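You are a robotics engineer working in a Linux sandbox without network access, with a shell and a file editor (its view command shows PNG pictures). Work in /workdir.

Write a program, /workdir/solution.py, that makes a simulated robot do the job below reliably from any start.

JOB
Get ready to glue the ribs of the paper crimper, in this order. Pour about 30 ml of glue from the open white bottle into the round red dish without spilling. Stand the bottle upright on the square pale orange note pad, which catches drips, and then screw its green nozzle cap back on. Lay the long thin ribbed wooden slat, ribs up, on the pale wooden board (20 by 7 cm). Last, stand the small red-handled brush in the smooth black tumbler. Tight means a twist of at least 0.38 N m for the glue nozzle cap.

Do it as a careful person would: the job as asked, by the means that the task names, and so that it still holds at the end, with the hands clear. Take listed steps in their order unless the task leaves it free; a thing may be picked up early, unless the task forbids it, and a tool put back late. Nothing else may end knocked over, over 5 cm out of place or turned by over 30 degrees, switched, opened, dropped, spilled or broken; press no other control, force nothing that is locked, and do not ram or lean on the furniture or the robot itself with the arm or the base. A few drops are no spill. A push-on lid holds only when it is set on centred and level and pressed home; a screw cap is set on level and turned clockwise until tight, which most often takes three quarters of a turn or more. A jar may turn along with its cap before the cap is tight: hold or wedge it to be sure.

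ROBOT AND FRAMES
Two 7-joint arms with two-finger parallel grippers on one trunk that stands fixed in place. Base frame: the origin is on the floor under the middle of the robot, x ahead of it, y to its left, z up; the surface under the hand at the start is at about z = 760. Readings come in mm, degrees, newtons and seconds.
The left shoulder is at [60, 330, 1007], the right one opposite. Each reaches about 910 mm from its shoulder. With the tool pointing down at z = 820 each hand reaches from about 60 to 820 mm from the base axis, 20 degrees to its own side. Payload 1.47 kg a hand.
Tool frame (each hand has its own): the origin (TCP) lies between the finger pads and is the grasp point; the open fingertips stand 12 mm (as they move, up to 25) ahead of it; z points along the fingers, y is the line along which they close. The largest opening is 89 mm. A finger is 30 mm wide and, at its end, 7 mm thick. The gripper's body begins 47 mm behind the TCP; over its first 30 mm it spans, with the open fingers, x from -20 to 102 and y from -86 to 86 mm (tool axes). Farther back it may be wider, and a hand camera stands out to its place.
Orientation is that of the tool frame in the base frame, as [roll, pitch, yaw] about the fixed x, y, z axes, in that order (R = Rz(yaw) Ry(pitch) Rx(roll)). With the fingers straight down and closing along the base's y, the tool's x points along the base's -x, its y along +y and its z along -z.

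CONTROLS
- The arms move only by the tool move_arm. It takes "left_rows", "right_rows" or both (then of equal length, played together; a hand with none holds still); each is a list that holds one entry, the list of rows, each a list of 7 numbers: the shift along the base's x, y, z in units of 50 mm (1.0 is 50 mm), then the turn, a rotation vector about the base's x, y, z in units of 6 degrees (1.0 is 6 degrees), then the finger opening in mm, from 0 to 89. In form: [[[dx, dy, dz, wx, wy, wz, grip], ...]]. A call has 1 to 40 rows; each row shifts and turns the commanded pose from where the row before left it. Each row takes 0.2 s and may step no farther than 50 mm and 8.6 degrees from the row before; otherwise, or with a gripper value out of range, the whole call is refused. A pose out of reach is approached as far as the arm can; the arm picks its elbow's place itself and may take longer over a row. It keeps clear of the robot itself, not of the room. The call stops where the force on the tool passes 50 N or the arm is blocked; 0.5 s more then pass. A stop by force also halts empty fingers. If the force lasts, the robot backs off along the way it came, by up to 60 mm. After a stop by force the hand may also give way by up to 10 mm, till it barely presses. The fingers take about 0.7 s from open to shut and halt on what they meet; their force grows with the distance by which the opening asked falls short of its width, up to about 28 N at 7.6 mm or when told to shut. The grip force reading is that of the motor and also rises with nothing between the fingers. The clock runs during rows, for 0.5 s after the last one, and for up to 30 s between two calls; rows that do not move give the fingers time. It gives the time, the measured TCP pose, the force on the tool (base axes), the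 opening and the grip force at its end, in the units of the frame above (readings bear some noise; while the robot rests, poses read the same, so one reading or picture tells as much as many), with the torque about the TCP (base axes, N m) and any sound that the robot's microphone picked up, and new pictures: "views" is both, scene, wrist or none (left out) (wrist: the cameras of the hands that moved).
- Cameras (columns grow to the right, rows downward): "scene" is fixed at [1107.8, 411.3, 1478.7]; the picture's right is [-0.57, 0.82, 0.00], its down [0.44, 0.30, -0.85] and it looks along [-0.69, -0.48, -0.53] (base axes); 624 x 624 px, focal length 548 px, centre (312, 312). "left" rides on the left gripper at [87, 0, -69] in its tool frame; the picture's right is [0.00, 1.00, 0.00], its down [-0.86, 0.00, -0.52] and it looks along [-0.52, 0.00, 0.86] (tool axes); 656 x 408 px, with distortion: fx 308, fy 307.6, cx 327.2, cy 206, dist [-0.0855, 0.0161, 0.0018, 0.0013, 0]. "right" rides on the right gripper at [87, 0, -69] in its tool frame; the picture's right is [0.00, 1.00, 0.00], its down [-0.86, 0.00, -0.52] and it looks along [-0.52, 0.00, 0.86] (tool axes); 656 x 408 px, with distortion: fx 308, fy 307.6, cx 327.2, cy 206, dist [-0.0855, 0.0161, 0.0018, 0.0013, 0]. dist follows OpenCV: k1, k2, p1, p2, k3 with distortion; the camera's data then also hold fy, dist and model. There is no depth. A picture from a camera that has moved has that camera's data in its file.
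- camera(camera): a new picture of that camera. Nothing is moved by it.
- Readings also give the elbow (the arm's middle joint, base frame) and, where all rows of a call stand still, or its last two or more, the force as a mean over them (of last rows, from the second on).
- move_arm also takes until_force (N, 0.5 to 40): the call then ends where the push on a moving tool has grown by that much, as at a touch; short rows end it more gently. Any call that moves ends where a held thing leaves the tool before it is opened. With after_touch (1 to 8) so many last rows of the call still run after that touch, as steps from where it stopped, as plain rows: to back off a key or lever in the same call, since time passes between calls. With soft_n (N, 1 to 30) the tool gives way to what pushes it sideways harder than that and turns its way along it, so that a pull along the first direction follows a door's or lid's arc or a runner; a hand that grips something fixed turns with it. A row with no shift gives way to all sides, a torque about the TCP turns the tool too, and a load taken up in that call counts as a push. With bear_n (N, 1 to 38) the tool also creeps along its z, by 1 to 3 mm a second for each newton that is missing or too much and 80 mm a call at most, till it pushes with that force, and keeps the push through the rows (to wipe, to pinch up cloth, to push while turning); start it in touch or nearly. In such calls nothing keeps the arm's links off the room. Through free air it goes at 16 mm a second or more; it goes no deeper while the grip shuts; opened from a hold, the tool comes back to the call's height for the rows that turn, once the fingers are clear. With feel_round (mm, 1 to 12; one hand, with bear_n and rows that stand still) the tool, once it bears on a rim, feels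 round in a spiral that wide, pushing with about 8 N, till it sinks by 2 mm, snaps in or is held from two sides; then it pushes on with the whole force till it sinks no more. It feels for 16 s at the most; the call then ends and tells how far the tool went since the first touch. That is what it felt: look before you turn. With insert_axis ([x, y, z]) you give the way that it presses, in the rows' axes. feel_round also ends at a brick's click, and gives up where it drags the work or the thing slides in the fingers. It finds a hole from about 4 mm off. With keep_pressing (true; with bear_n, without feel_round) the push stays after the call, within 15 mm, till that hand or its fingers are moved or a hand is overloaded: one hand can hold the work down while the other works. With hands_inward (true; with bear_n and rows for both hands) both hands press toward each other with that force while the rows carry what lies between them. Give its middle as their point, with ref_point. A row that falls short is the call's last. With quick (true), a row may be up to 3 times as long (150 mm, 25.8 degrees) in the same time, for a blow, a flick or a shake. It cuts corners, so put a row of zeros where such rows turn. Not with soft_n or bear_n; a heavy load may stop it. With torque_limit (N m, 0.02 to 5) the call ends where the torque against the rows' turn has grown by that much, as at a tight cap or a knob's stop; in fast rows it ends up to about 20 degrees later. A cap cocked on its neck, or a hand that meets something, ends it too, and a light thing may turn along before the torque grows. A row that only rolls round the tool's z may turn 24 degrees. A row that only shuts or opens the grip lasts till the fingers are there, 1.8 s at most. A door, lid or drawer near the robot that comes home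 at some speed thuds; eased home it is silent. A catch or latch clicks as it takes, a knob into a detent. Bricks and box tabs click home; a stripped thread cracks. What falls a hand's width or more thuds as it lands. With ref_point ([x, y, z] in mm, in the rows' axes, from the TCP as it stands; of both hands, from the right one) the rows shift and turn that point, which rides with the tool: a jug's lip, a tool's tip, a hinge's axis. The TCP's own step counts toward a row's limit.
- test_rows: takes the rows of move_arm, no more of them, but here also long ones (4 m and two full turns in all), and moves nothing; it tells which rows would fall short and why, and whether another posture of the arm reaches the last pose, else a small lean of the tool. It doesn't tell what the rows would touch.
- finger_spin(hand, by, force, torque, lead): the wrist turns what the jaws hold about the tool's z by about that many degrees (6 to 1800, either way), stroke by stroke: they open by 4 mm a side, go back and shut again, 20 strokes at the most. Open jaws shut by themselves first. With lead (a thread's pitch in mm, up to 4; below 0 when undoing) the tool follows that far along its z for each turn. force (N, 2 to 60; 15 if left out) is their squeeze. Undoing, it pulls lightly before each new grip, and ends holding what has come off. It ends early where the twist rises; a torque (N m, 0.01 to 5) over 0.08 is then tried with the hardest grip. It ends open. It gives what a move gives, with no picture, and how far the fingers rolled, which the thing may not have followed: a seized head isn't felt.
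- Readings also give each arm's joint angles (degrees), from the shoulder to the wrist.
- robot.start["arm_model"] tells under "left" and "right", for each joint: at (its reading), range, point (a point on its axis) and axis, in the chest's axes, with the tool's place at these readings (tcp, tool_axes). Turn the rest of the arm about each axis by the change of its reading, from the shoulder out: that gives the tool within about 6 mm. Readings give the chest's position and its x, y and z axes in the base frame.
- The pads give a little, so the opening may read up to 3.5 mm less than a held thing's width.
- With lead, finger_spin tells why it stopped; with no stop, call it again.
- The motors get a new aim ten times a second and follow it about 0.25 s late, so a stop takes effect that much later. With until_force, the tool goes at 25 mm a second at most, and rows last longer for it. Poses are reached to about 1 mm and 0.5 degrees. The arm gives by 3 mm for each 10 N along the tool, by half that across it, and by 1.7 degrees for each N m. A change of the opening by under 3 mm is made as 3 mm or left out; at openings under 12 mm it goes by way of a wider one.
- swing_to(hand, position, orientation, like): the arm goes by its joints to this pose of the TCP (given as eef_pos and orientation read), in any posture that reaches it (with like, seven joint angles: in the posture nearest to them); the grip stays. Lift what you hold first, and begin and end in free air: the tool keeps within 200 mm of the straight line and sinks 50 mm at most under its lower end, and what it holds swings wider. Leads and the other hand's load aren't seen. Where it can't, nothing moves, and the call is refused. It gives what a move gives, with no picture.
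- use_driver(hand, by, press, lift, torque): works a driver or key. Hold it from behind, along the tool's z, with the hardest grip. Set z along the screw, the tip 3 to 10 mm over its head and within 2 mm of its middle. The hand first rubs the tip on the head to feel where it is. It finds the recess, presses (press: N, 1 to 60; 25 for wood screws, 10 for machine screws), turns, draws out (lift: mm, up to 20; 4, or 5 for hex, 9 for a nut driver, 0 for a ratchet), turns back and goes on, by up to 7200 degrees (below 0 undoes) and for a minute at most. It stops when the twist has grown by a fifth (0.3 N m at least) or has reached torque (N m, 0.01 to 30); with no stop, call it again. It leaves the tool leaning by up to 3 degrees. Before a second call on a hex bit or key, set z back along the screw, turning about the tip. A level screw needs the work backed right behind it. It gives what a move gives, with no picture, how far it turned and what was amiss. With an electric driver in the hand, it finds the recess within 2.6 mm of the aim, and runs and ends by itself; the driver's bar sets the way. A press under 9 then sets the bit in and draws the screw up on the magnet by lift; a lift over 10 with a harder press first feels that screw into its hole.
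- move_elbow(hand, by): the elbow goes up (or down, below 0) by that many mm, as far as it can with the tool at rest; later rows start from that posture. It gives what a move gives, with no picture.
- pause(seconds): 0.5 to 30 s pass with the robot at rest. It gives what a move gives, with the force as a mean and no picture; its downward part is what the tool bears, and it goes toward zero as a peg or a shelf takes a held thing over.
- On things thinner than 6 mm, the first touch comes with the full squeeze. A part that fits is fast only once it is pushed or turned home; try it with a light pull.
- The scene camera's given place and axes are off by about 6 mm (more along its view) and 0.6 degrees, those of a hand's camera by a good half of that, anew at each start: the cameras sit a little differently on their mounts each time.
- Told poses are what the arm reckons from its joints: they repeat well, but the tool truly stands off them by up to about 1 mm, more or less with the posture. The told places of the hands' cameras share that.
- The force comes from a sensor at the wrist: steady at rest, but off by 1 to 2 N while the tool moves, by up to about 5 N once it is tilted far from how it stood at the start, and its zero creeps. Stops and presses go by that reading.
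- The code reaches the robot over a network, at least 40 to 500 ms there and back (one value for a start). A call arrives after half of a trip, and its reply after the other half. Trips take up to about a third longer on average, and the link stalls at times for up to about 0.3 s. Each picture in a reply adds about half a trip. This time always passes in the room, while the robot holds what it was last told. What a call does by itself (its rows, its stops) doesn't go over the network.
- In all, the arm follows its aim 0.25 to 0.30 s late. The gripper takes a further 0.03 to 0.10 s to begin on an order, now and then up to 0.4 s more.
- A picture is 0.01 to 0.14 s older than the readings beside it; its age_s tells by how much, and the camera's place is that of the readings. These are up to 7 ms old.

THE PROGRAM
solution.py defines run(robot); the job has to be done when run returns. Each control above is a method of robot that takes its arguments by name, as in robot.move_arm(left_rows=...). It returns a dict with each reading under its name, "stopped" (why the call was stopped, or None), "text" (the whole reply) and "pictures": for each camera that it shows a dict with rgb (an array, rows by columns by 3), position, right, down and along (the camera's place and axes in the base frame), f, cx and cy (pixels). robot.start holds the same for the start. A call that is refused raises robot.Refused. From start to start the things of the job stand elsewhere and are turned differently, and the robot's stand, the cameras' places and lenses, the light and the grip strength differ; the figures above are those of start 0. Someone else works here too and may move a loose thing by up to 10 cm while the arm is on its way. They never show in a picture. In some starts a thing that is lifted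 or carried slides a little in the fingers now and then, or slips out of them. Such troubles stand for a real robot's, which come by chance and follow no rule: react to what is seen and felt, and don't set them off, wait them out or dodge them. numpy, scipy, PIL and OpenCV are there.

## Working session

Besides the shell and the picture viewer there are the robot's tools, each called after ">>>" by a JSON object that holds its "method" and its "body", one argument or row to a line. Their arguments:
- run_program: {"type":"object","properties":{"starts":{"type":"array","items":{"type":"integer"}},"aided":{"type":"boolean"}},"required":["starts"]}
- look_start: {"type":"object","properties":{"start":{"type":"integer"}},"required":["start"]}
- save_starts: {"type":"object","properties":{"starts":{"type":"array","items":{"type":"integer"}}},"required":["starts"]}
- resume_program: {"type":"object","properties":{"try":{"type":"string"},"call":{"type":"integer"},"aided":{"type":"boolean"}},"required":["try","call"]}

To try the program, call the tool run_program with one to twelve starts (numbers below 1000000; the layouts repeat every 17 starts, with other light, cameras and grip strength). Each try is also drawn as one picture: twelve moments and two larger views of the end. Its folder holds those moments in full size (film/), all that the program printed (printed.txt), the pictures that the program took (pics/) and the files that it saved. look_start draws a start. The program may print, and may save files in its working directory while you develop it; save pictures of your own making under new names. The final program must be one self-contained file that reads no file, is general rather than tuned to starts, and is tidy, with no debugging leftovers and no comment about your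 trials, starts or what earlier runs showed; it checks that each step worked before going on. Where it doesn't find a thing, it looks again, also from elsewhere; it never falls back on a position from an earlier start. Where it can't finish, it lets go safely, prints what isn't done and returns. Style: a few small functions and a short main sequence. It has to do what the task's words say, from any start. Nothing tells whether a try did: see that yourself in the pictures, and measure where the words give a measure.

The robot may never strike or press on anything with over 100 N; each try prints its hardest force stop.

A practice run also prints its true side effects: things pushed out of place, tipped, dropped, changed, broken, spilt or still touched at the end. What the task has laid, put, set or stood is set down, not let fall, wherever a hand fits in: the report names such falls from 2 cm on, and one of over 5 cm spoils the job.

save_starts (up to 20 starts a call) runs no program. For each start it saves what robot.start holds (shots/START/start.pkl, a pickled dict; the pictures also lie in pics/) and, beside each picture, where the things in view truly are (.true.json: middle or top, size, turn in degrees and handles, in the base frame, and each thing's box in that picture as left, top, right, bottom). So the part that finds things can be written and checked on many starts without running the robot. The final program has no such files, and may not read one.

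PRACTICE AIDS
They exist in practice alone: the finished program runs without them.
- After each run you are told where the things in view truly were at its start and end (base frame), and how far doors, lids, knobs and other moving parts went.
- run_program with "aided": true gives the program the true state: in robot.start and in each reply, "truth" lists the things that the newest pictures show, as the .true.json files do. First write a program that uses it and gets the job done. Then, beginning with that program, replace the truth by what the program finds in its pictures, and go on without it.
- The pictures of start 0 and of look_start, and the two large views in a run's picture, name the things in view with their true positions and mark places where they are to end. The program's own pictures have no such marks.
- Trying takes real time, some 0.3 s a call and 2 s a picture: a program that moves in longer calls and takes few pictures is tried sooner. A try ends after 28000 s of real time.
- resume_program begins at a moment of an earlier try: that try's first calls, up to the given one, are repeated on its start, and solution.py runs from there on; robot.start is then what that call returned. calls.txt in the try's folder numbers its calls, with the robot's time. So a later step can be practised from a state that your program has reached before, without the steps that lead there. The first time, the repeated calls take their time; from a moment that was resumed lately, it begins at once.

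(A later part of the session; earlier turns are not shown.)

View /workdir/my/ends.png

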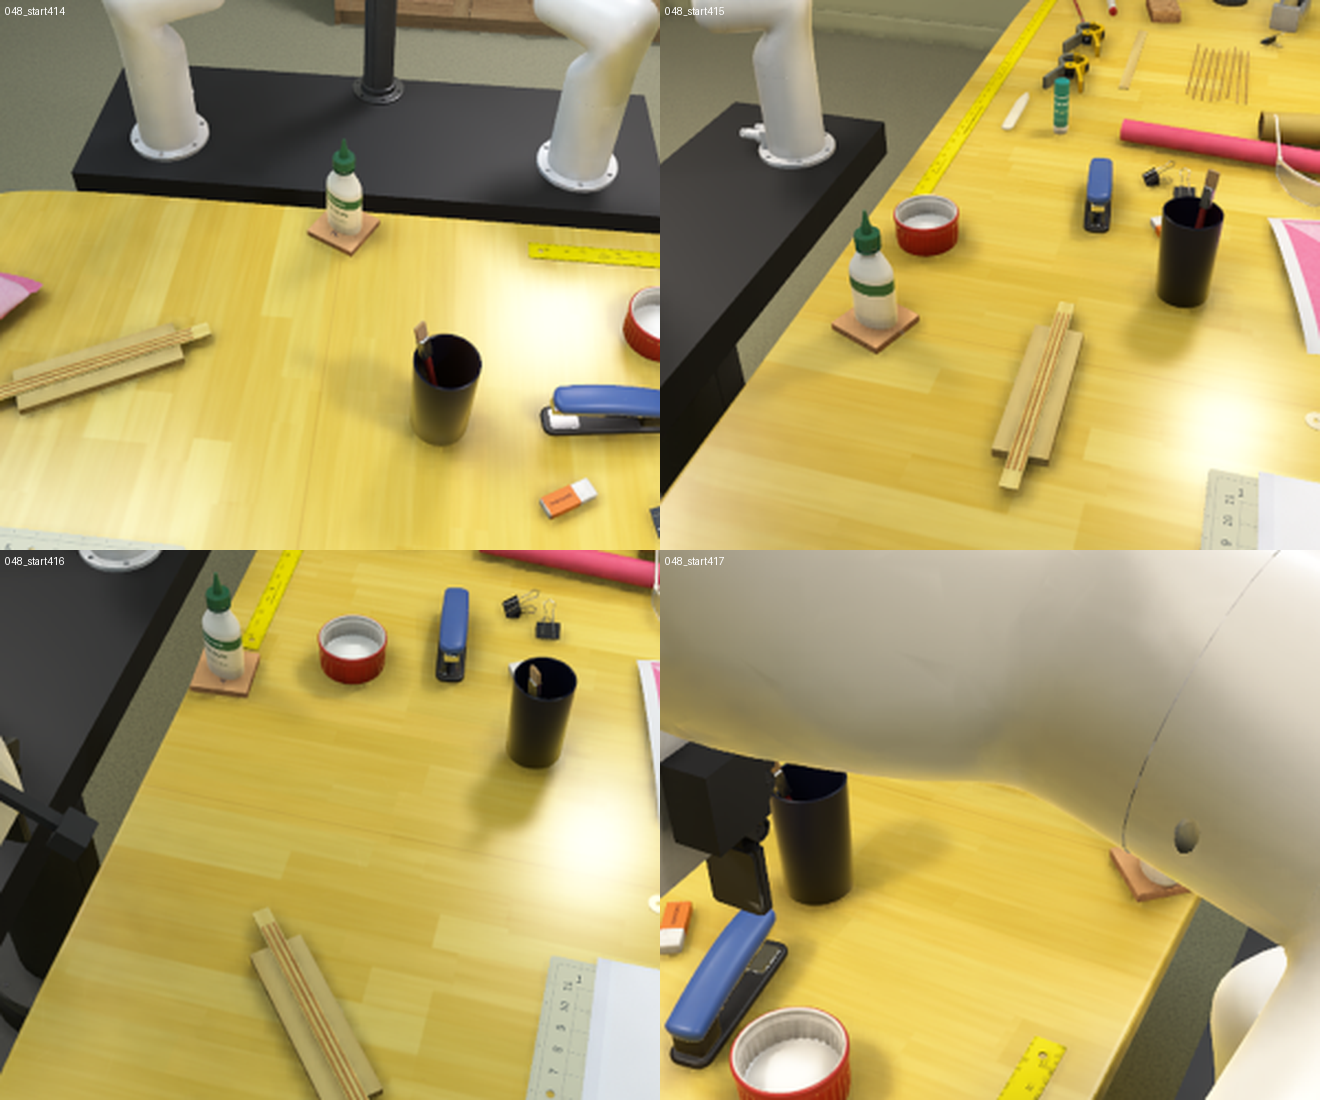

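View /workdir/runs/048_start414/film.png

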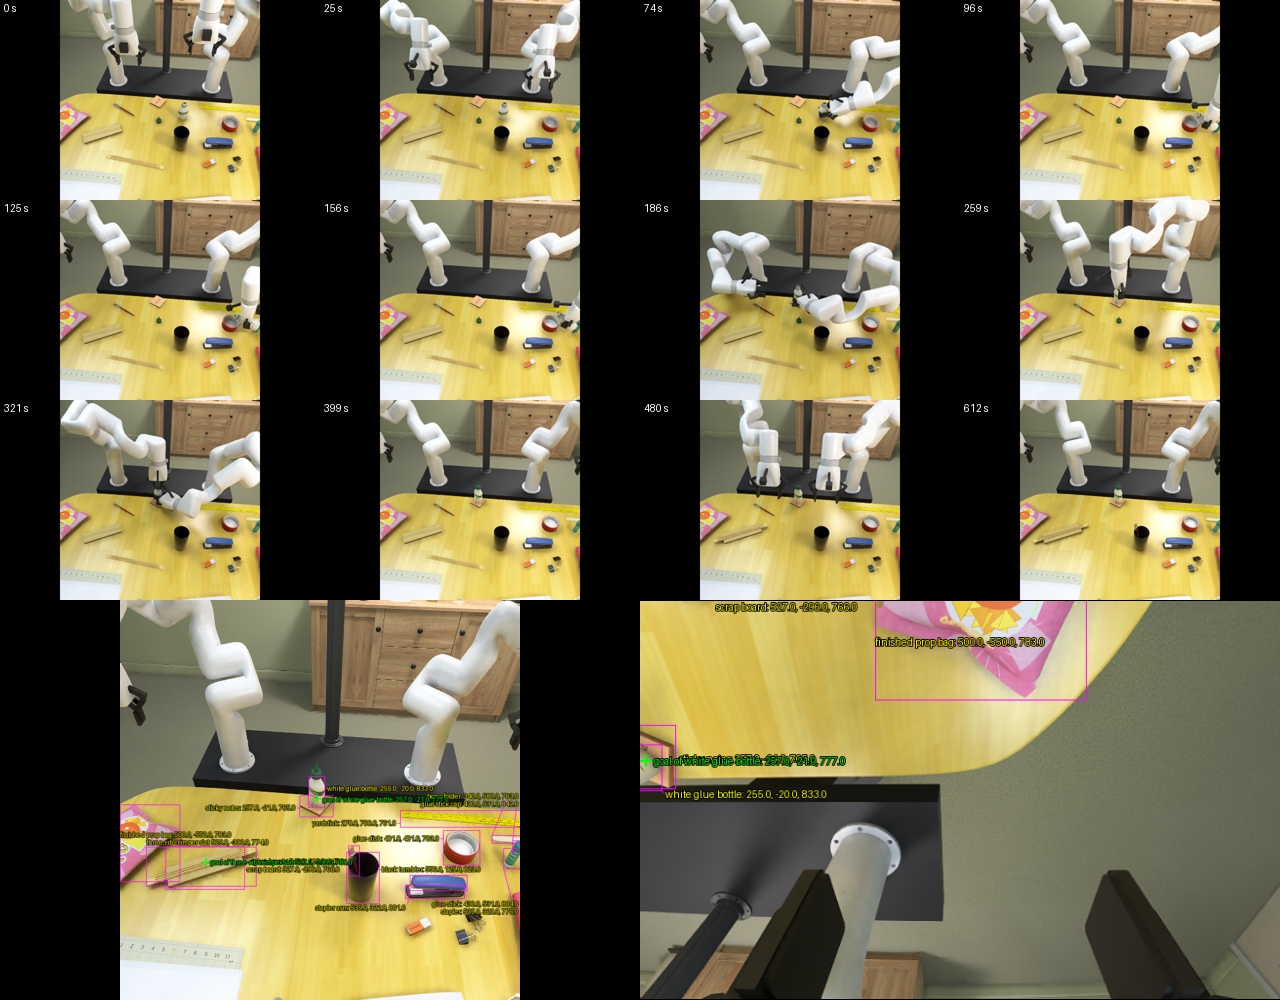

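```bash
cd /workdir && ls && wc -l solution.py && ls runs | tail -8
```

```text
__pycache__
b.sh
build.sh
dev
my
old
pics
runs
shots
solution.py
solution_v043.py
src
src_v043
start0
1384 solution.py
047_start315
047_start318
047_start319
047_start320
048_start414
048_start415
048_start416
048_start417
```

```bash
cd /workdir && sed -n 1,520p solution.py
```

```text
"""Gets ready to glue the crimper's ribs: pours glue, caps the bottle, lays out the slat, stands up the brush.

Lengths are in mm and angles in degrees. A thing's frame has its origin under its middle, x along it and z up.
"""
from collections import namedtuple
from contextlib import suppress
from copy import copy

import cv2
import numpy as np
from scipy import ndimage
from scipy.spatial.transform import Rotation

TABLE = 760.0
HOVER = TABLE + 250
HANDS = ("left", "right")
OPEN = 89.0
AHEAD, LEFT, UP = np.eye(3)
RANDOM = np.random.default_rng(0)


class Trouble(Exception):
    """A step did not go as planned and has to be begun again."""


def require(condition, complaint):
    if not condition:
        raise Trouble(complaint)


# ---------------------------------------------------------------- geometry

def column(value):
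    return np.asarray(value, float)[..., None]


def length(vector):
    return np.linalg.norm(vector, axis=-1)


def level(heading):
    """The horizontal unit vector with this heading."""
    angle = np.radians(heading)
    return np.stack([np.cos(angle), np.sin(angle), 0 * angle], -1)


def bearing(vector):
    return np.degrees(np.arctan2(vector[..., 1], vector[..., 0]))


def wrap(angle, period=360):
    return (angle + period / 2) % period - period / 2


def upright(yaw):
    return np.stack([level(yaw), level(yaw + 90), 0 * level(yaw) + UP], -1)


def attitude(heading, pitch):
    """Tool axes that point along heading, pitched down, and close horizontally; the camera is above or ahead."""
    ahead, angle = level(heading), column(np.radians(pitch))
    z = np.cos(angle) * ahead - np.sin(angle) * UP
    x = np.sin(angle) * ahead + np.cos(angle) * UP
    return np.stack([x, np.cross(z, x), z], -1)


def turned(axes, vector):
    return np.einsum("...ij,...j->...i", axes, vector)


def turn_between(first, second):
    return Rotation.from_matrix(second @ np.swapaxes(first, -1, -2)).as_rotvec(degrees=True)


def turn_matrix(vector):
    return Rotation.from_rotvec(vector, degrees=True).as_matrix()


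class Pose(namedtuple("Pose", "position axes")):
    """A place and the axes there, or many of them at once. outer @ inner takes a pose out of the frame of outer."""

    def __matmul__(self, inner):
        return Pose(self.position + turned(self.axes, inner.position), self.axes @ inner.axes)

    def inverse(self):
        axes = np.swapaxes(self.axes, -1, -2)
        return Pose(-turned(axes, self.position), axes)

    def place(self, points):
        return self.position[..., None, :] + points @ np.swapaxes(self.axes, -1, -2)

    def raised(self, height):
        return Pose(self.position + column(height) * UP, self.axes)

    def at(self, z):
        return self.raised(z - self.position[..., 2])

    def back(self, distance):
        return Pose(self.position - distance * self.axes[..., 2], self.axes)

    def facing(self, yaw):
        return Pose(self.position, upright(yaw))

    @property
    def yaw(self):
        return bearing(self.axes[..., 1]) - 90

    @property
    def heading(self):
        """Of a tool: the heading of its attitude."""
        return self.yaw + 180


# ---------------------------------------------------------------- arm model and planning

FINGER_BALLS = [(0, 4, 8, 14), (0, 6, -16, 15)]
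LINK_BALLS = [(0, 22, -45, 15), (0, 26, -70, 16)]
BODY_BALLS = [(0, 27, -68, 24), (0, -27, -68, 24), (0, 18, -105, 35), (0, -18, -105, 35), (0, 0, -145, 48),
              (-38, 0, -90, 20), (-38, 0, -108, 20), (93, 0, -79, 21), (72, 0, -112, 16), (55, 0, -140, 16),
              (0, 0, -190, 43), (0, 0, -228, 42), (0, 0, -265, 42)]
FINGERS = 2 * len(FINGER_BALLS)
CAP_BALLS = np.array([(0, 0, 15, 16)])
SLAT_BALLS = np.linspace((-135, 0, 2, 11), (135, 0, 2, 11), 10)
LOAD_BALLS = {"bottle": np.array([(0, 0, 26, 29), (0, 0, 66, 29), (0, 0, 111, 16)]), "slat": SLAT_BALLS, "upturned slat": SLAT_BALLS,
              "cap": CAP_BALLS, "fallen cap": CAP_BALLS, "brush": np.linspace((-78, 0, 5, 10), (72, 0, 5, 10), 6)}
POSTS = {"bottle": [(29, 90), (15, 158)], "cap": [(15, 46)], "fallen cap": [(20, 33)], "dish": [(45, 46)], "tumbler": [(37, 125)]}
TRUNK = [(-50, 0, 50, 2000), (60, 330, 70, 1050), (60, -330, 70, 1050)]
STRETCH = 647

Route = namedtuple("Route", "take carry leave grasp dislike", defaults=([], [], None, 0))
Route.__doc__ = "Tool poses before, with and after a load, the tool's pose in the load's frame, and an extra cost."
Plan = namedtuple("Plan", "cost hand choice first last planner")


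def other_hand(hand):
    return HANDS[hand == "left"]


def tool_balls(opening):
    """Spheres (x, y, z, radius) that cover the gripper, in the tool frame; the fingers come first."""
    jaws = [(x, side * (y + opening / 2), z, r) for x, y, z, r in FINGER_BALLS + LINK_BALLS for side in (1, -1)]
    return np.array(jaws + BODY_BALLS)


class Arm:
    """The kinematics of one arm, for many sets of joint angles at once."""

    def __init__(self, start, hand):
        model, chest = start["arm_model"][hand], np.array(start["chest position"])
        self.sign = 1 if hand == "left" else -1
        self.zero, self.limits = np.array(model["at"]), np.array(model["range"])
        self.points, self.axes = np.array(model["point"]) + chest, np.array(model["axis"])
        self.tcp, self.tool = np.array(model["tcp"]) + chest, np.array(model["tool_axes"]).T

    def forward(self, joints):
        """The tool's pose, and a point and the direction of each joint's axis."""
        turn, shift, points, axes = np.tile(np.eye(3), (len(joints), 1, 1)), 0, [], []
        for angle, point, axis in zip((joints - self.zero).T, self.points, self.axes):
            points.append(turn @ point + shift)
            axes.append(turn @ axis)
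            turn = turn @ turn_matrix(column(angle) * axis / length(axis))
            shift = points[-1] - turn @ point
        return Pose(turn @ self.tcp + shift, turn @ self.tool), np.stack(points, 1), np.stack(axes, 1)

    def follow(self, joints, goal, steps):
        """Moves the joints to a pose with the least motion, as the robot does; gives them and the miss."""
        for _ in range(steps):
            tool, points, hinges = self.forward(joints)
            miss = np.hstack([goal.position - tool.position, 150 * np.cross(tool.axes, goal.axes, axis=1).sum(2)])
            rates = np.concatenate([np.cross(hinges, tool.position[:, None] - points), 300 * hinges], 2)
            pull = np.linalg.solve(rates.transpose(0, 2, 1) @ rates + 20 * np.eye(6), miss[..., None])
            step = np.degrees(rates @ pull)[..., 0]
            joints = joints + step / np.maximum(1, abs(step).max(1, keepdims=True) / 40)
        return joints, length(miss) + 1000 * (np.einsum("nij,nij->n", tool.axes, goal.axes) < 2)

    def hull(self, joints, opening):
        """Centres and radii of spheres that cover the gripper and the arm, and the stretch of the arm."""
        tool, points, hinges = self.forward(joints)
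        shoulder, elbow, wrist = points[:, 1], points[:, 3], points[:, 5]
        upper, knee, fore, side = (self.sign * hinges[:, i] for i in (2, 3, 4, 5))
        links = [(wrist, 48), (wrist + 65 * side, 46), (wrist + 65 * side + 60 * fore, 42),
                 (wrist + 40 * side + 120 * fore, 45), (wrist + 180 * fore, 46), (wrist + 240 * fore, 48),
                 (wrist + 300 * fore, 52), (elbow, 55), (elbow + 65 * knee, 50), (shoulder - 200 * upper, 58),
                 (shoulder - 120 * upper, 62)]
        balls = tool_balls(opening)
        centres = np.concatenate([tool.place(balls[:, :3]), np.stack([centre for centre, _ in links], 1)], 1)
        return centres, np.r_[balls[:, 3], [radius for _, radius in links]], length(wrist - shoulder)


def post_gap(centres, posts):
    """The distance of points from upright cylinders (x, y, radius, top)."""
    gap = np.full(centres.shape[:-1], 999.0)
    for x, y, radius, top in posts:
        out, over = np.hypot(centres[..., 0] - x, centres[..., 1] - y) - radius, centres[..., 2] - top
        gap = np.minimum(gap, np.hypot(out.clip(0), over.clip(0)) + np.maximum(out, over).clip(None, 0))
    return gap


def ball_gap(centres, radii, others, other_radii):
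    squares = (centres ** 2).sum(-1)[..., None] + (others ** 2).sum(-1)[..., None, :]
    apart = np.sqrt((squares - 2 * centres @ np.swapaxes(others, -1, -2)).clip(0))
    return (apart - radii[:, None] - other_radii).min((-1, -2))


def lack(margin, wanted):
    """A cost that is 0 with the wanted margin and 1 with none."""
    return (1 - margin / wanted).clip(0) ** 2


class Planner:
    """Searches for the posture and the free choices with which an arm can follow a route and keep clear."""

    def __init__(self, bot, hand, opening=OPEN, handled=None, into=None, room=40, beside=None):
        self.hand, self.arm, self.now, self.opening, self.clutter = hand, bot.arms[hand], bot.joints(hand), opening, bot.clutter
        self.other, self.room, self.load = bot.hull(other_hand(hand), beside), room, LOAD_BALLS.get(handled)
        self.posts = bot.posts(name for name in POSTS if name not in (handled, into))
        self.touched = bot.posts([into])

    def strain(self, joints, load=None):
        """How badly postures lack room: 0 is ample, from 10 on something touches."""
        centres, radii, stretch = self.arm.hull(joints, self.opening)
        body, body_radii, tool = centres[:, FINGERS:], radii[FINGERS:], slice(0, len(radii) - 11)
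        solid = (post_gap(centres, self.posts) - radii).min(1)
        solid = np.minimum(solid, (post_gap(centres[:, :-4], TRUNK) - radii[:-4]).min(1) - 10)
        solid = np.minimum(solid, (body[..., 2] - body_radii).min(1) - TABLE)
        solid = np.minimum(solid, ball_gap(centres[:, tool], radii[tool], centres[:, -6:], radii[-6:]))
        loose = (self.clutter(centres) - radii).min(1)
        if load is not None:
            solid = np.minimum(solid, (post_gap(load, self.posts) - self.load[:, 3]).min(1))
            loose = np.minimum(loose, (self.clutter(load) - self.load[:, 3]).min(1))
        near = (post_gap(body, self.touched) - body_radii).min(1) + 8
        spare = np.minimum(joints - self.arm.limits[:, 0], self.arm.limits[:, 1] - joints).min(1)
        hard = (lack(solid, 30) + lack(near, 15) + lack(ball_gap(centres, radii, *self.other), self.room)
                + lack(spare - 3, 15) + lack(STRETCH - stretch, 25))
        return 10 * hard + np.minimum(4 * lack(loose, 25), 8 - loose.clip(None, 0) / 50)

    def swing(self, joints, goal):
        """The cost of swinging to a pose in the postures nearest to these, and the joints there."""
        joints, miss = self.arm.follow(joints, goal, 22)
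        joints = wrap(joints - self.arm.limits.mean(1)) + self.arm.limits.mean(1)
        cost = np.where(miss < 1, self.strain(joints), 99)
        for share in np.linspace(0.15, 0.85, 6):
            alive = cost < 10
            between = self.now + share * (joints[alive] - self.now)
            cost[alive] = np.maximum(cost[alive], self.strain(between).clip(0, 20) / 4)
        return cost, joints

    def play(self, route, joints, swing):
        """The cost of each variant of a route, and the joints at its beginning and end."""
        def spread(pose):
            return Pose(np.broadcast_to(pose.position, (len(joints), 3)), np.broadcast_to(pose.axes, (len(joints), 3, 3)))

        poses = [spread(pose) for pose in route.take + route.carry + route.leave]
        cost, first = self.swing(joints, poses[0]) if swing else (np.zeros(len(joints)), joints)
        joints, here = first.copy(), self.arm.forward(first)[0]
        for leg, goal in enumerate(poses):
            shift, turn = goal.position - here.position, turn_between(here.axes, goal.axes)
            steps = 0 if swing and not leg else int(max(length(shift).max() / 70, length(turn).max() / 15)) + 1
            for share in np.linspace(0, 1, steps + 1)[1:]:
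                i = np.flatnonzero(cost < 10)
                if not len(i):
                    break
                tool = Pose(here.position + share * shift, turn_matrix(share * turn) @ here.axes)
                after, miss = self.arm.follow(joints[i], Pose(tool.position[i], tool.axes[i]), 3)
                loaded = 0 <= leg - len(route.take) < len(route.carry)
                load = (tool @ route.grasp.inverse()).place(self.load[:, :3])[i] if loaded else None
                haste = abs(after - joints[i]).max(1) / (8 + (length(shift[i]) / 5 + length(turn[i])) / steps)
                cost[i] = np.maximum(cost[i], self.strain(after, load) + (miss / 2) ** 2 + 3 * (haste - 1).clip(0) ** 2)
                joints[i] = after
            here = goal
        return np.where(cost < 10, cost + abs(first - self.now).sum(1) / 1000 + route.dislike, np.inf), first, joints

    def search(self, route, options, swing, count):
        """Tries choices at random, then varies the best of them; gives those that work, the best first."""
        choice = {name: RANDOM.choice(values, count) for name, values in options.items()}
        seeds = RANDOM.uniform(*self.arm.limits.T, (count, 7)) * [0.7, 0.5, 0.7, 1, 1, 1, 1]
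        seeds[:count // 8 if swing else count] = self.now
        found = []
        for _ in range(3 if swing else 1):
            cost, first, last = self.play(route(**choice), seeds, swing)
            found += [Plan(cost[i], self.hand, {name: values[i] for name, values in choice.items()}, first[i], last[i], self)
                      for i in np.argsort(cost)[:12] if cost[i] < np.inf]
            found.sort(key=lambda plan: plan.cost)
            if found and found[0].cost < 0.6:
                break
            if found:
                count, parents = 300, [found[i] for i in RANDOM.integers(min(len(found), 12), size=300)]
                seeds = np.array([parent.first for parent in parents]) + RANDOM.normal(0, 12, (count, 7))
            choice = {name: RANDOM.choice(values, count) for name, values in options.items()}
            for name in choice if found else ():
                choice[name] = np.where(RANDOM.random(count) < 0.3, choice[name], [parent.choice[name] for parent in parents])
        return found

# ---------------------------------------------------------------- seeing

FEATURES = ("green", "red", "black", "white", "orange", "pale", "brown")
MARGIN = 30
AREA = ((210, 830), (-470, 470))


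def ramp(value, start, end):
    return ((value - start) / (end - start)).clip(0, 1)


def tones(rgb, blur):
    """Brightness, redness and blueness on a log scale, so that their contrasts do not depend on the light."""
    r, g, b = cv2.split(np.log(cv2.GaussianBlur(rgb, (0, 0), blur) + 12))
    return (r + g + b) / 3, r - g, b - g


def features(rgb, blur):
    """For each of the FEATURES a picture in which 1 is a clear contrast, and one of where the colour fits."""
    light, red, blue = tones(rgb, blur)
    glare = 5 * (blue + 0.36).clip(0)
    return [(2.5 * ramp(red, 0.1, -0.4) * ramp(blue, 0.1, -0.1) * ramp(light, 2.9, 3.2), 1),
            (2.5 * ramp(red, 0.15, 0.7), 1),
            (3 * ramp(light, 5.0, 3.2) * ramp(abs(red), 0.5, 0.25), 1),
            (3 * blue + 2 * light - 8 * red, ramp(blue, -0.75, -0.55) * ramp(abs(red), 0.32, 0.22) * ramp(light, 4.2, 4.6)),
            (7 * (light + blue), ramp(abs(red - 0.26), 0.16, 0.1) * ramp(abs(blue + 0.42), 0.25, 0.15) * ramp(light, 4.2, 4.6)),
            (7 * (light + blue - glare), ramp(abs(red - 0.11), 0.14, 0.1) * ramp(abs(blue + 0.45), 0.25, 0.15) * ramp(light, 4.2, 4.6)),
            (12 * red - 3 * light, ramp(abs(red - 0.22), 0.17, 0.1) * ramp(abs(blue + 0.58), 0.3, 0.18) * ramp(light, 4.2, 4.5))]


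def fingertip(opening):
    return 25.5 - 13.5 * (opening / OPEN) ** 2.5


class View:
    """An undistorted picture and its camera. What the fingers hide, and all beyond the frame, reads as NaN."""

    def __init__(self, picture, position, tool=None, opening=OPEN):
        height, width = picture["rgb"].shape[:2]
        lens = np.array([[picture["f"], 0, picture["cx"]], [0, picture.get("fy", picture["f"]), picture["cy"]], [0, 0, 1]])
        wider = lens + [[0, 0, MARGIN], [0, 0, MARGIN], [0, 0, 0]]
        maps = cv2.initUndistortRectifyMap(lens, np.array(picture.get("dist", [0.0] * 5)), None, wider,
                                           (width + 2 * MARGIN, height + 2 * MARGIN), cv2.CV_32FC1)
        self.rgb = cv2.remap(picture["rgb"].astype(np.float32), *maps, cv2.INTER_LINEAR, borderMode=cv2.BORDER_REPLICATE)
        self.position, self.focal = np.array(position), picture["f"]
        self.matrix = wider @ np.array([picture[axis] for axis in ("right", "down", "along")])
        beyond = (maps[0] < 0) | (maps[0] > width - 1) | (maps[1] < 0) | (maps[1] > height - 1)
        beyond[[0, -1]] = True
        self.veil, self.stacks = np.where(beyond, np.nan, 0).astype(np.float32), {}
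        for side in (1, -1) if tool else ():
            tip = fingertip(opening) + 1
            corners = np.array([(x, side * (opening / 2 + y), tip + z) for x in (-16, 16)
                                for y, z in ((0, 0), (9, 0), (0, -70), (17, -33), (60, -80))])
            self.hide(tool.place(corners))

    def hide(self, points):
        """Hides all within the outline round these points; gives the view."""
        outline = cv2.convexHull(self.project(points).astype(np.int32))
        self.veil, self.stacks = cv2.fillConvexPoly(self.veil.copy(), outline, np.nan), {}
        return self

    def project(self, points):
        rays = (points - self.position) @ self.matrix.T
        return (rays[..., :2] / rays[..., 2:].clip(1e-3)).clip(-5000, 5000).astype(np.float32)

    def read(self, image, points):
        """What an image of this view shows at the points (rows by columns by 3)."""
        return cv2.remap(image + self.veil, self.project(points), None, cv2.INTER_LINEAR, borderValue=np.nan)

    def contrasts(self, model, positions, axes, spread):
        """For each pose and edge of a model, from -1 to 1, how clearly the edge shows; NaN where it is hidden."""
        blur = 0.7 if spread < 2.5 else 1.8
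        if blur not in self.stacks:
            layers = [(image + self.veil, np.uint8(255 * fits + 0 * image)) for image, fits in features(self.rgb, blur)]
            self.stacks[blur] = [np.vstack(images) for images in zip(*layers)]
        eyes = turned(np.swapaxes(axes, -1, -2), self.position - positions)
        front, back = (eyes @ normal.T > (model.point * normal).sum(1) for normal in (model.front, model.back))
        shown = np.flatnonzero((front != back).any(0))
        if not len(shown):
            return np.zeros((len(positions), 0))
        part, rows = Model(*(field[shown] for field in model)), len(self.veil)
        cameras = np.concatenate([self.matrix @ axes, ((positions - self.position) @ self.matrix.T)[..., None]], 2)

        def read(stack, offset):
            points = np.c_[part.point + column(offset) * part.outward, np.ones(len(shown))].astype(np.float32)
            u, v, depth = (cameras[:, i].astype(np.float32) @ points.T for i in range(3))
            depth = depth.clip(1e-3)
            v = (v / depth).clip(0, rows - 1) + np.float32(part.feature * rows)
            return cv2.remap(self.stacks[blur][stack], (u / depth).clip(-2, 5000), v, cv2.INTER_LINEAR, borderValue=np.nan)

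        inward, outward = np.minimum(part.room, spread + 1.2 * length(eyes).mean() / self.focal).T
        contrast = np.tanh(read(0, -inward) - read(0, outward))
        return np.where((front != back)[:, shown], np.minimum(contrast, np.float32(1.2 / 255) * read(1, -inward) - 0.2), np.nan)


# ---------------------------------------------------------------- models

Model = namedtuple("Model", "point outward front back room feature")
Model.__doc__ = """Points on edges. One shows where just one of its two faces (front, back: their normals) is
turned to the camera. Its feature is then higher inside than outside, within the room that it has on either side."""


def edges(feature, point, outward, front=UP, back=0 * UP, room=(9, 9)):
    point = np.reshape(point, (-1, 3)).astype(float)
    vectors = [np.broadcast_to(vector, point.shape) for vector in (outward, front, back)]
    return Model(point, *vectors, np.tile(room, (len(point), 1)), np.full(len(point), FEATURES.index(feature)))


def join(*models):
    return Model(*(np.concatenate(parts) for parts in zip(*models)))


def carried(model, pose):
    return Model(pose.place(model.point), *(turned(pose.axes, vectors) for vectors in model[1:4]), *model[4:])


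def line(feature, start, end, count, outward, **how):
    return edges(feature, np.linspace(start, end, count), outward, **how)


def oval(reach, z, count=24, offset=0):
    """Points round an ellipse with these half axes, and its normals."""
    around = level((np.arange(count) + offset) * 360 / count)
    a, b = np.broadcast_to(reach, 2)
    normals = around * [b, a, 0]
    return around * [a, b, 0] + z * UP, normals / column(length(normals))


def box(a, b, z):
    """Points round a rectangle with these half sides, and its normals."""
    sides = [(level(turn), level(turn + 90), *((a, b) if turn % 180 == 0 else (b, a))) for turn in (0, 90, 180, 270)]
    places = [(far * normal + along * across + z * UP, normal) for normal, across, far, half in sides
              for along in np.linspace(3 - half, half - 3, int(half / 12) + 7)]
    return tuple(np.array(places).transpose(1, 0, 2))


def crease(feature, section, below, above, **how):
    """The outline where two faces meet all round; below and above are the elevations of their normals."""
    points, normals = section
    front, back = (np.cos(angle) * normals + np.sin(angle) * UP for angle in np.radians([below, above]))
    return edges(feature, points, normals, front, back, **how)


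def flanks(feature, reaches, heights, **how):
    """The outline at the sides of a round body whose half axes change evenly between two heights."""
    parts = []
    for share in np.linspace(0.2, 0.8, 2 + int(np.ptp(heights) / 30)):
        reach, z = (np.multiply(pair[0], 1 - share) + np.multiply(pair[1], share) for pair in (reaches, heights))
        slope = (np.mean(reaches[0]) - np.mean(reaches[1])) / np.ptp(heights)
        parts.append(edges(feature, *oval(reach, z), *(oval(reach, z, offset=half)[1] + slope * UP for half in (-0.5, 0.5)), **how))
    return join(*parts)


def drum(feature, radius, low, high, **how):
    return join(crease(feature, oval(radius, low), -90, 0, **how), crease(feature, oval(radius, high), 0, 90, **how),
                flanks(feature, (radius, radius), (low, high), **how))


def mirrored(feature, start, end, count, outward=(0, 1, 0), **how):
    """A straight edge and its mirror image at the other side of y = 0."""
    return join(*(line(feature, flip * start, flip * end, count, flip * outward, **how) for flip in np.array([[1, 1, 1], [1, -1, 1]])))


def border(feature, section, outward):
    """The near half of a line round a body, at which its colour ends."""
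    return edges(feature, section[0], outward, section[1] - 0.3 * UP, room=(6, 9))


def hoop(feature, outer, inner, low, high):
    """A flat ring round a neck that hides its far part."""
    points, normals = oval(outer, (low + high) / 2)
    how = {"front": normals + UP, "room": ((outer - inner) / 2, 9)}
    rise = (high - low) / 2 * UP
    return join(edges(feature, points - rise / 2, normals - 0.3 * UP, **how), edges(feature, points * [inner / outer, inner / outer, 1] + rise / 2, 0.3 * UP - normals, **how))


BODY, BOARD = (29, 20), np.array([100, 30])
NECK_TOP, CAP_SEAT, SKIRT = 126, 115, 16.6
RING = hoop("green", 15.2, 11.5, 108, 110.5)
MODELS = {
    "bottle": join(RING, border("green", oval(BODY, 54), -UP), border("green", oval(BODY, 69), UP),
                   crease("white", oval(BODY, 2), -90, 0), crease("white", oval(BODY, 77), 0, 20),
                   flanks("white", (BODY, BODY), (0, 53)), flanks("white", (BODY, (17.5, 12)), (74, 106))),
    "cap": join(drum("green", 14.5, 0, 15.5), flanks("green", (4.3, 1.3), (26, 46), room=(2, 9)), border("green", oval(1.3, 46, 6), UP)),
    "dish": join(crease("red", oval(42, 1), -90, 0), flanks("red", (41, 45.5), (0, 46)), edges("white", *oval(42.5, 46.5)),
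                 edges("red", *oval(45.5, 46), room=(1.5, 9))),
    "pad": edges("orange", *box(38, 38, 10)),
    "tumbler": join(crease("black", oval(36.3, 125, 36), 0, 90), flanks("black", (34, 36.3), (50, 125))),
    "board": edges("pale", *box(*BOARD, 12)),
    "slat": join(mirrored("brown", (-120, 7.8, 4), (120, 7.8, 4), 16, room=(1.5, 9)),
                 mirrored("brown", (-112, 1.5, 4), (112, 1.5, 4), 8, room=(1.5, 1.7)),
                 mirrored("brown", (-105, 4.8, 4), (105, 4.8, 4), 10, (0, -1, 0), room=(1.5, 1.7)),
                 *(line("brown", (end * 124, -6.3, 4), (end * 124, 6.3, 4), 3, (end, 0, 0)) for end in (1, -1))),
    "upturned slat": edges("pale", *box(146, 10, 5)),
    "brush": join(mirrored("red", (-78, 2.9, 4), (-40, 4.8, 5), 4, room=(3, 9)), mirrored("red", (-28, 5, 5), (28, 4.3, 5), 5, room=(3, 9)),
                  *(line("red", (x, -1.5, 6), (x, 1.5, 6), 3, (np.sign(x), 0, 0)) for x in (-82, 33)),
                  *(line("white", (x, -4, 8), (x, 4, 8), 3, (np.sign(x - 47), 0, 0)) for x in (33, 61))),
}
MODELS["brush"] = join(MODELS["brush"], carried(MODELS["brush"], Pose(10 * UP, turn_matrix(180 * AHEAD))))
MODELS["fallen cap"] = carried(MODELS["cap"], Pose(SKIRT * UP, turn_matrix(114 * LEFT)) @ Pose(-7.75 * UP, np.eye(3)))
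CAPPED = join(MODELS["bottle"], carried(MODELS["cap"], Pose(CAP_SEAT * UP, np.eye(3))))
YAWS = {"bottle": (180, 45), "fallen cap": (360, 30), "pad": (90, 10), "board": (180, 6), "slat": (180, 4), "upturned slat": (180, 4), "brush": (360, 8)}
RIM = join(edges("white", *oval(42.5, 46.5, 72), room=(1.5, 1.5)), edges("red", *oval(45.5, 46, 72), room=(1.2, 9)))
FINGER_MODEL = join(*(mirrored("black", start, end, 8, outward, front=[1, 0, 0], room=(2, 9)) for start, end, outward in (
    ((15, 45.5, 9.7), (15, 50.5, 9.7), (0.7, 0, 0.7)), ((12.5, 44.4, 9.7), (-11.5, 44.4, 9.7), (0, -0.7, 0.7)),
    ((-14.6, 44.4, 7), (-14.6, 44.4, -17), (-0.7, -0.7, 0)), ((15, 51.4, 8), (15, 51.4, -5), (0.7, 0.7, 0)))))


# ---------------------------------------------------------------- fitting

Fit = namedtuple("Fit", "pose score count")
DOUBT = 20


def match(views, model, positions, axes, spread):
    """How well a model shows at each of these poses (1 is perfect, 0 not at all), and by how many points."""
    total, count = np.zeros(len(positions)), np.zeros(len(positions))
    for view in views:
        off_centre = abs(view.project(positions) - np.divide(view.veil.shape[::-1], 2))
        near = np.flatnonzero((off_centre < (450, 320)).all(1) | (len(positions) < 999))
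        for i in np.array_split(near, len(near) // 2000 + 1) if len(near) else ():
            contrasts = view.contrasts(model, positions[i], axes[i], spread)
            total[i] += np.nansum(contrasts, 1)
            count[i] += np.isfinite(contrasts).sum(1)
    return total / (count + DOUBT), count
```

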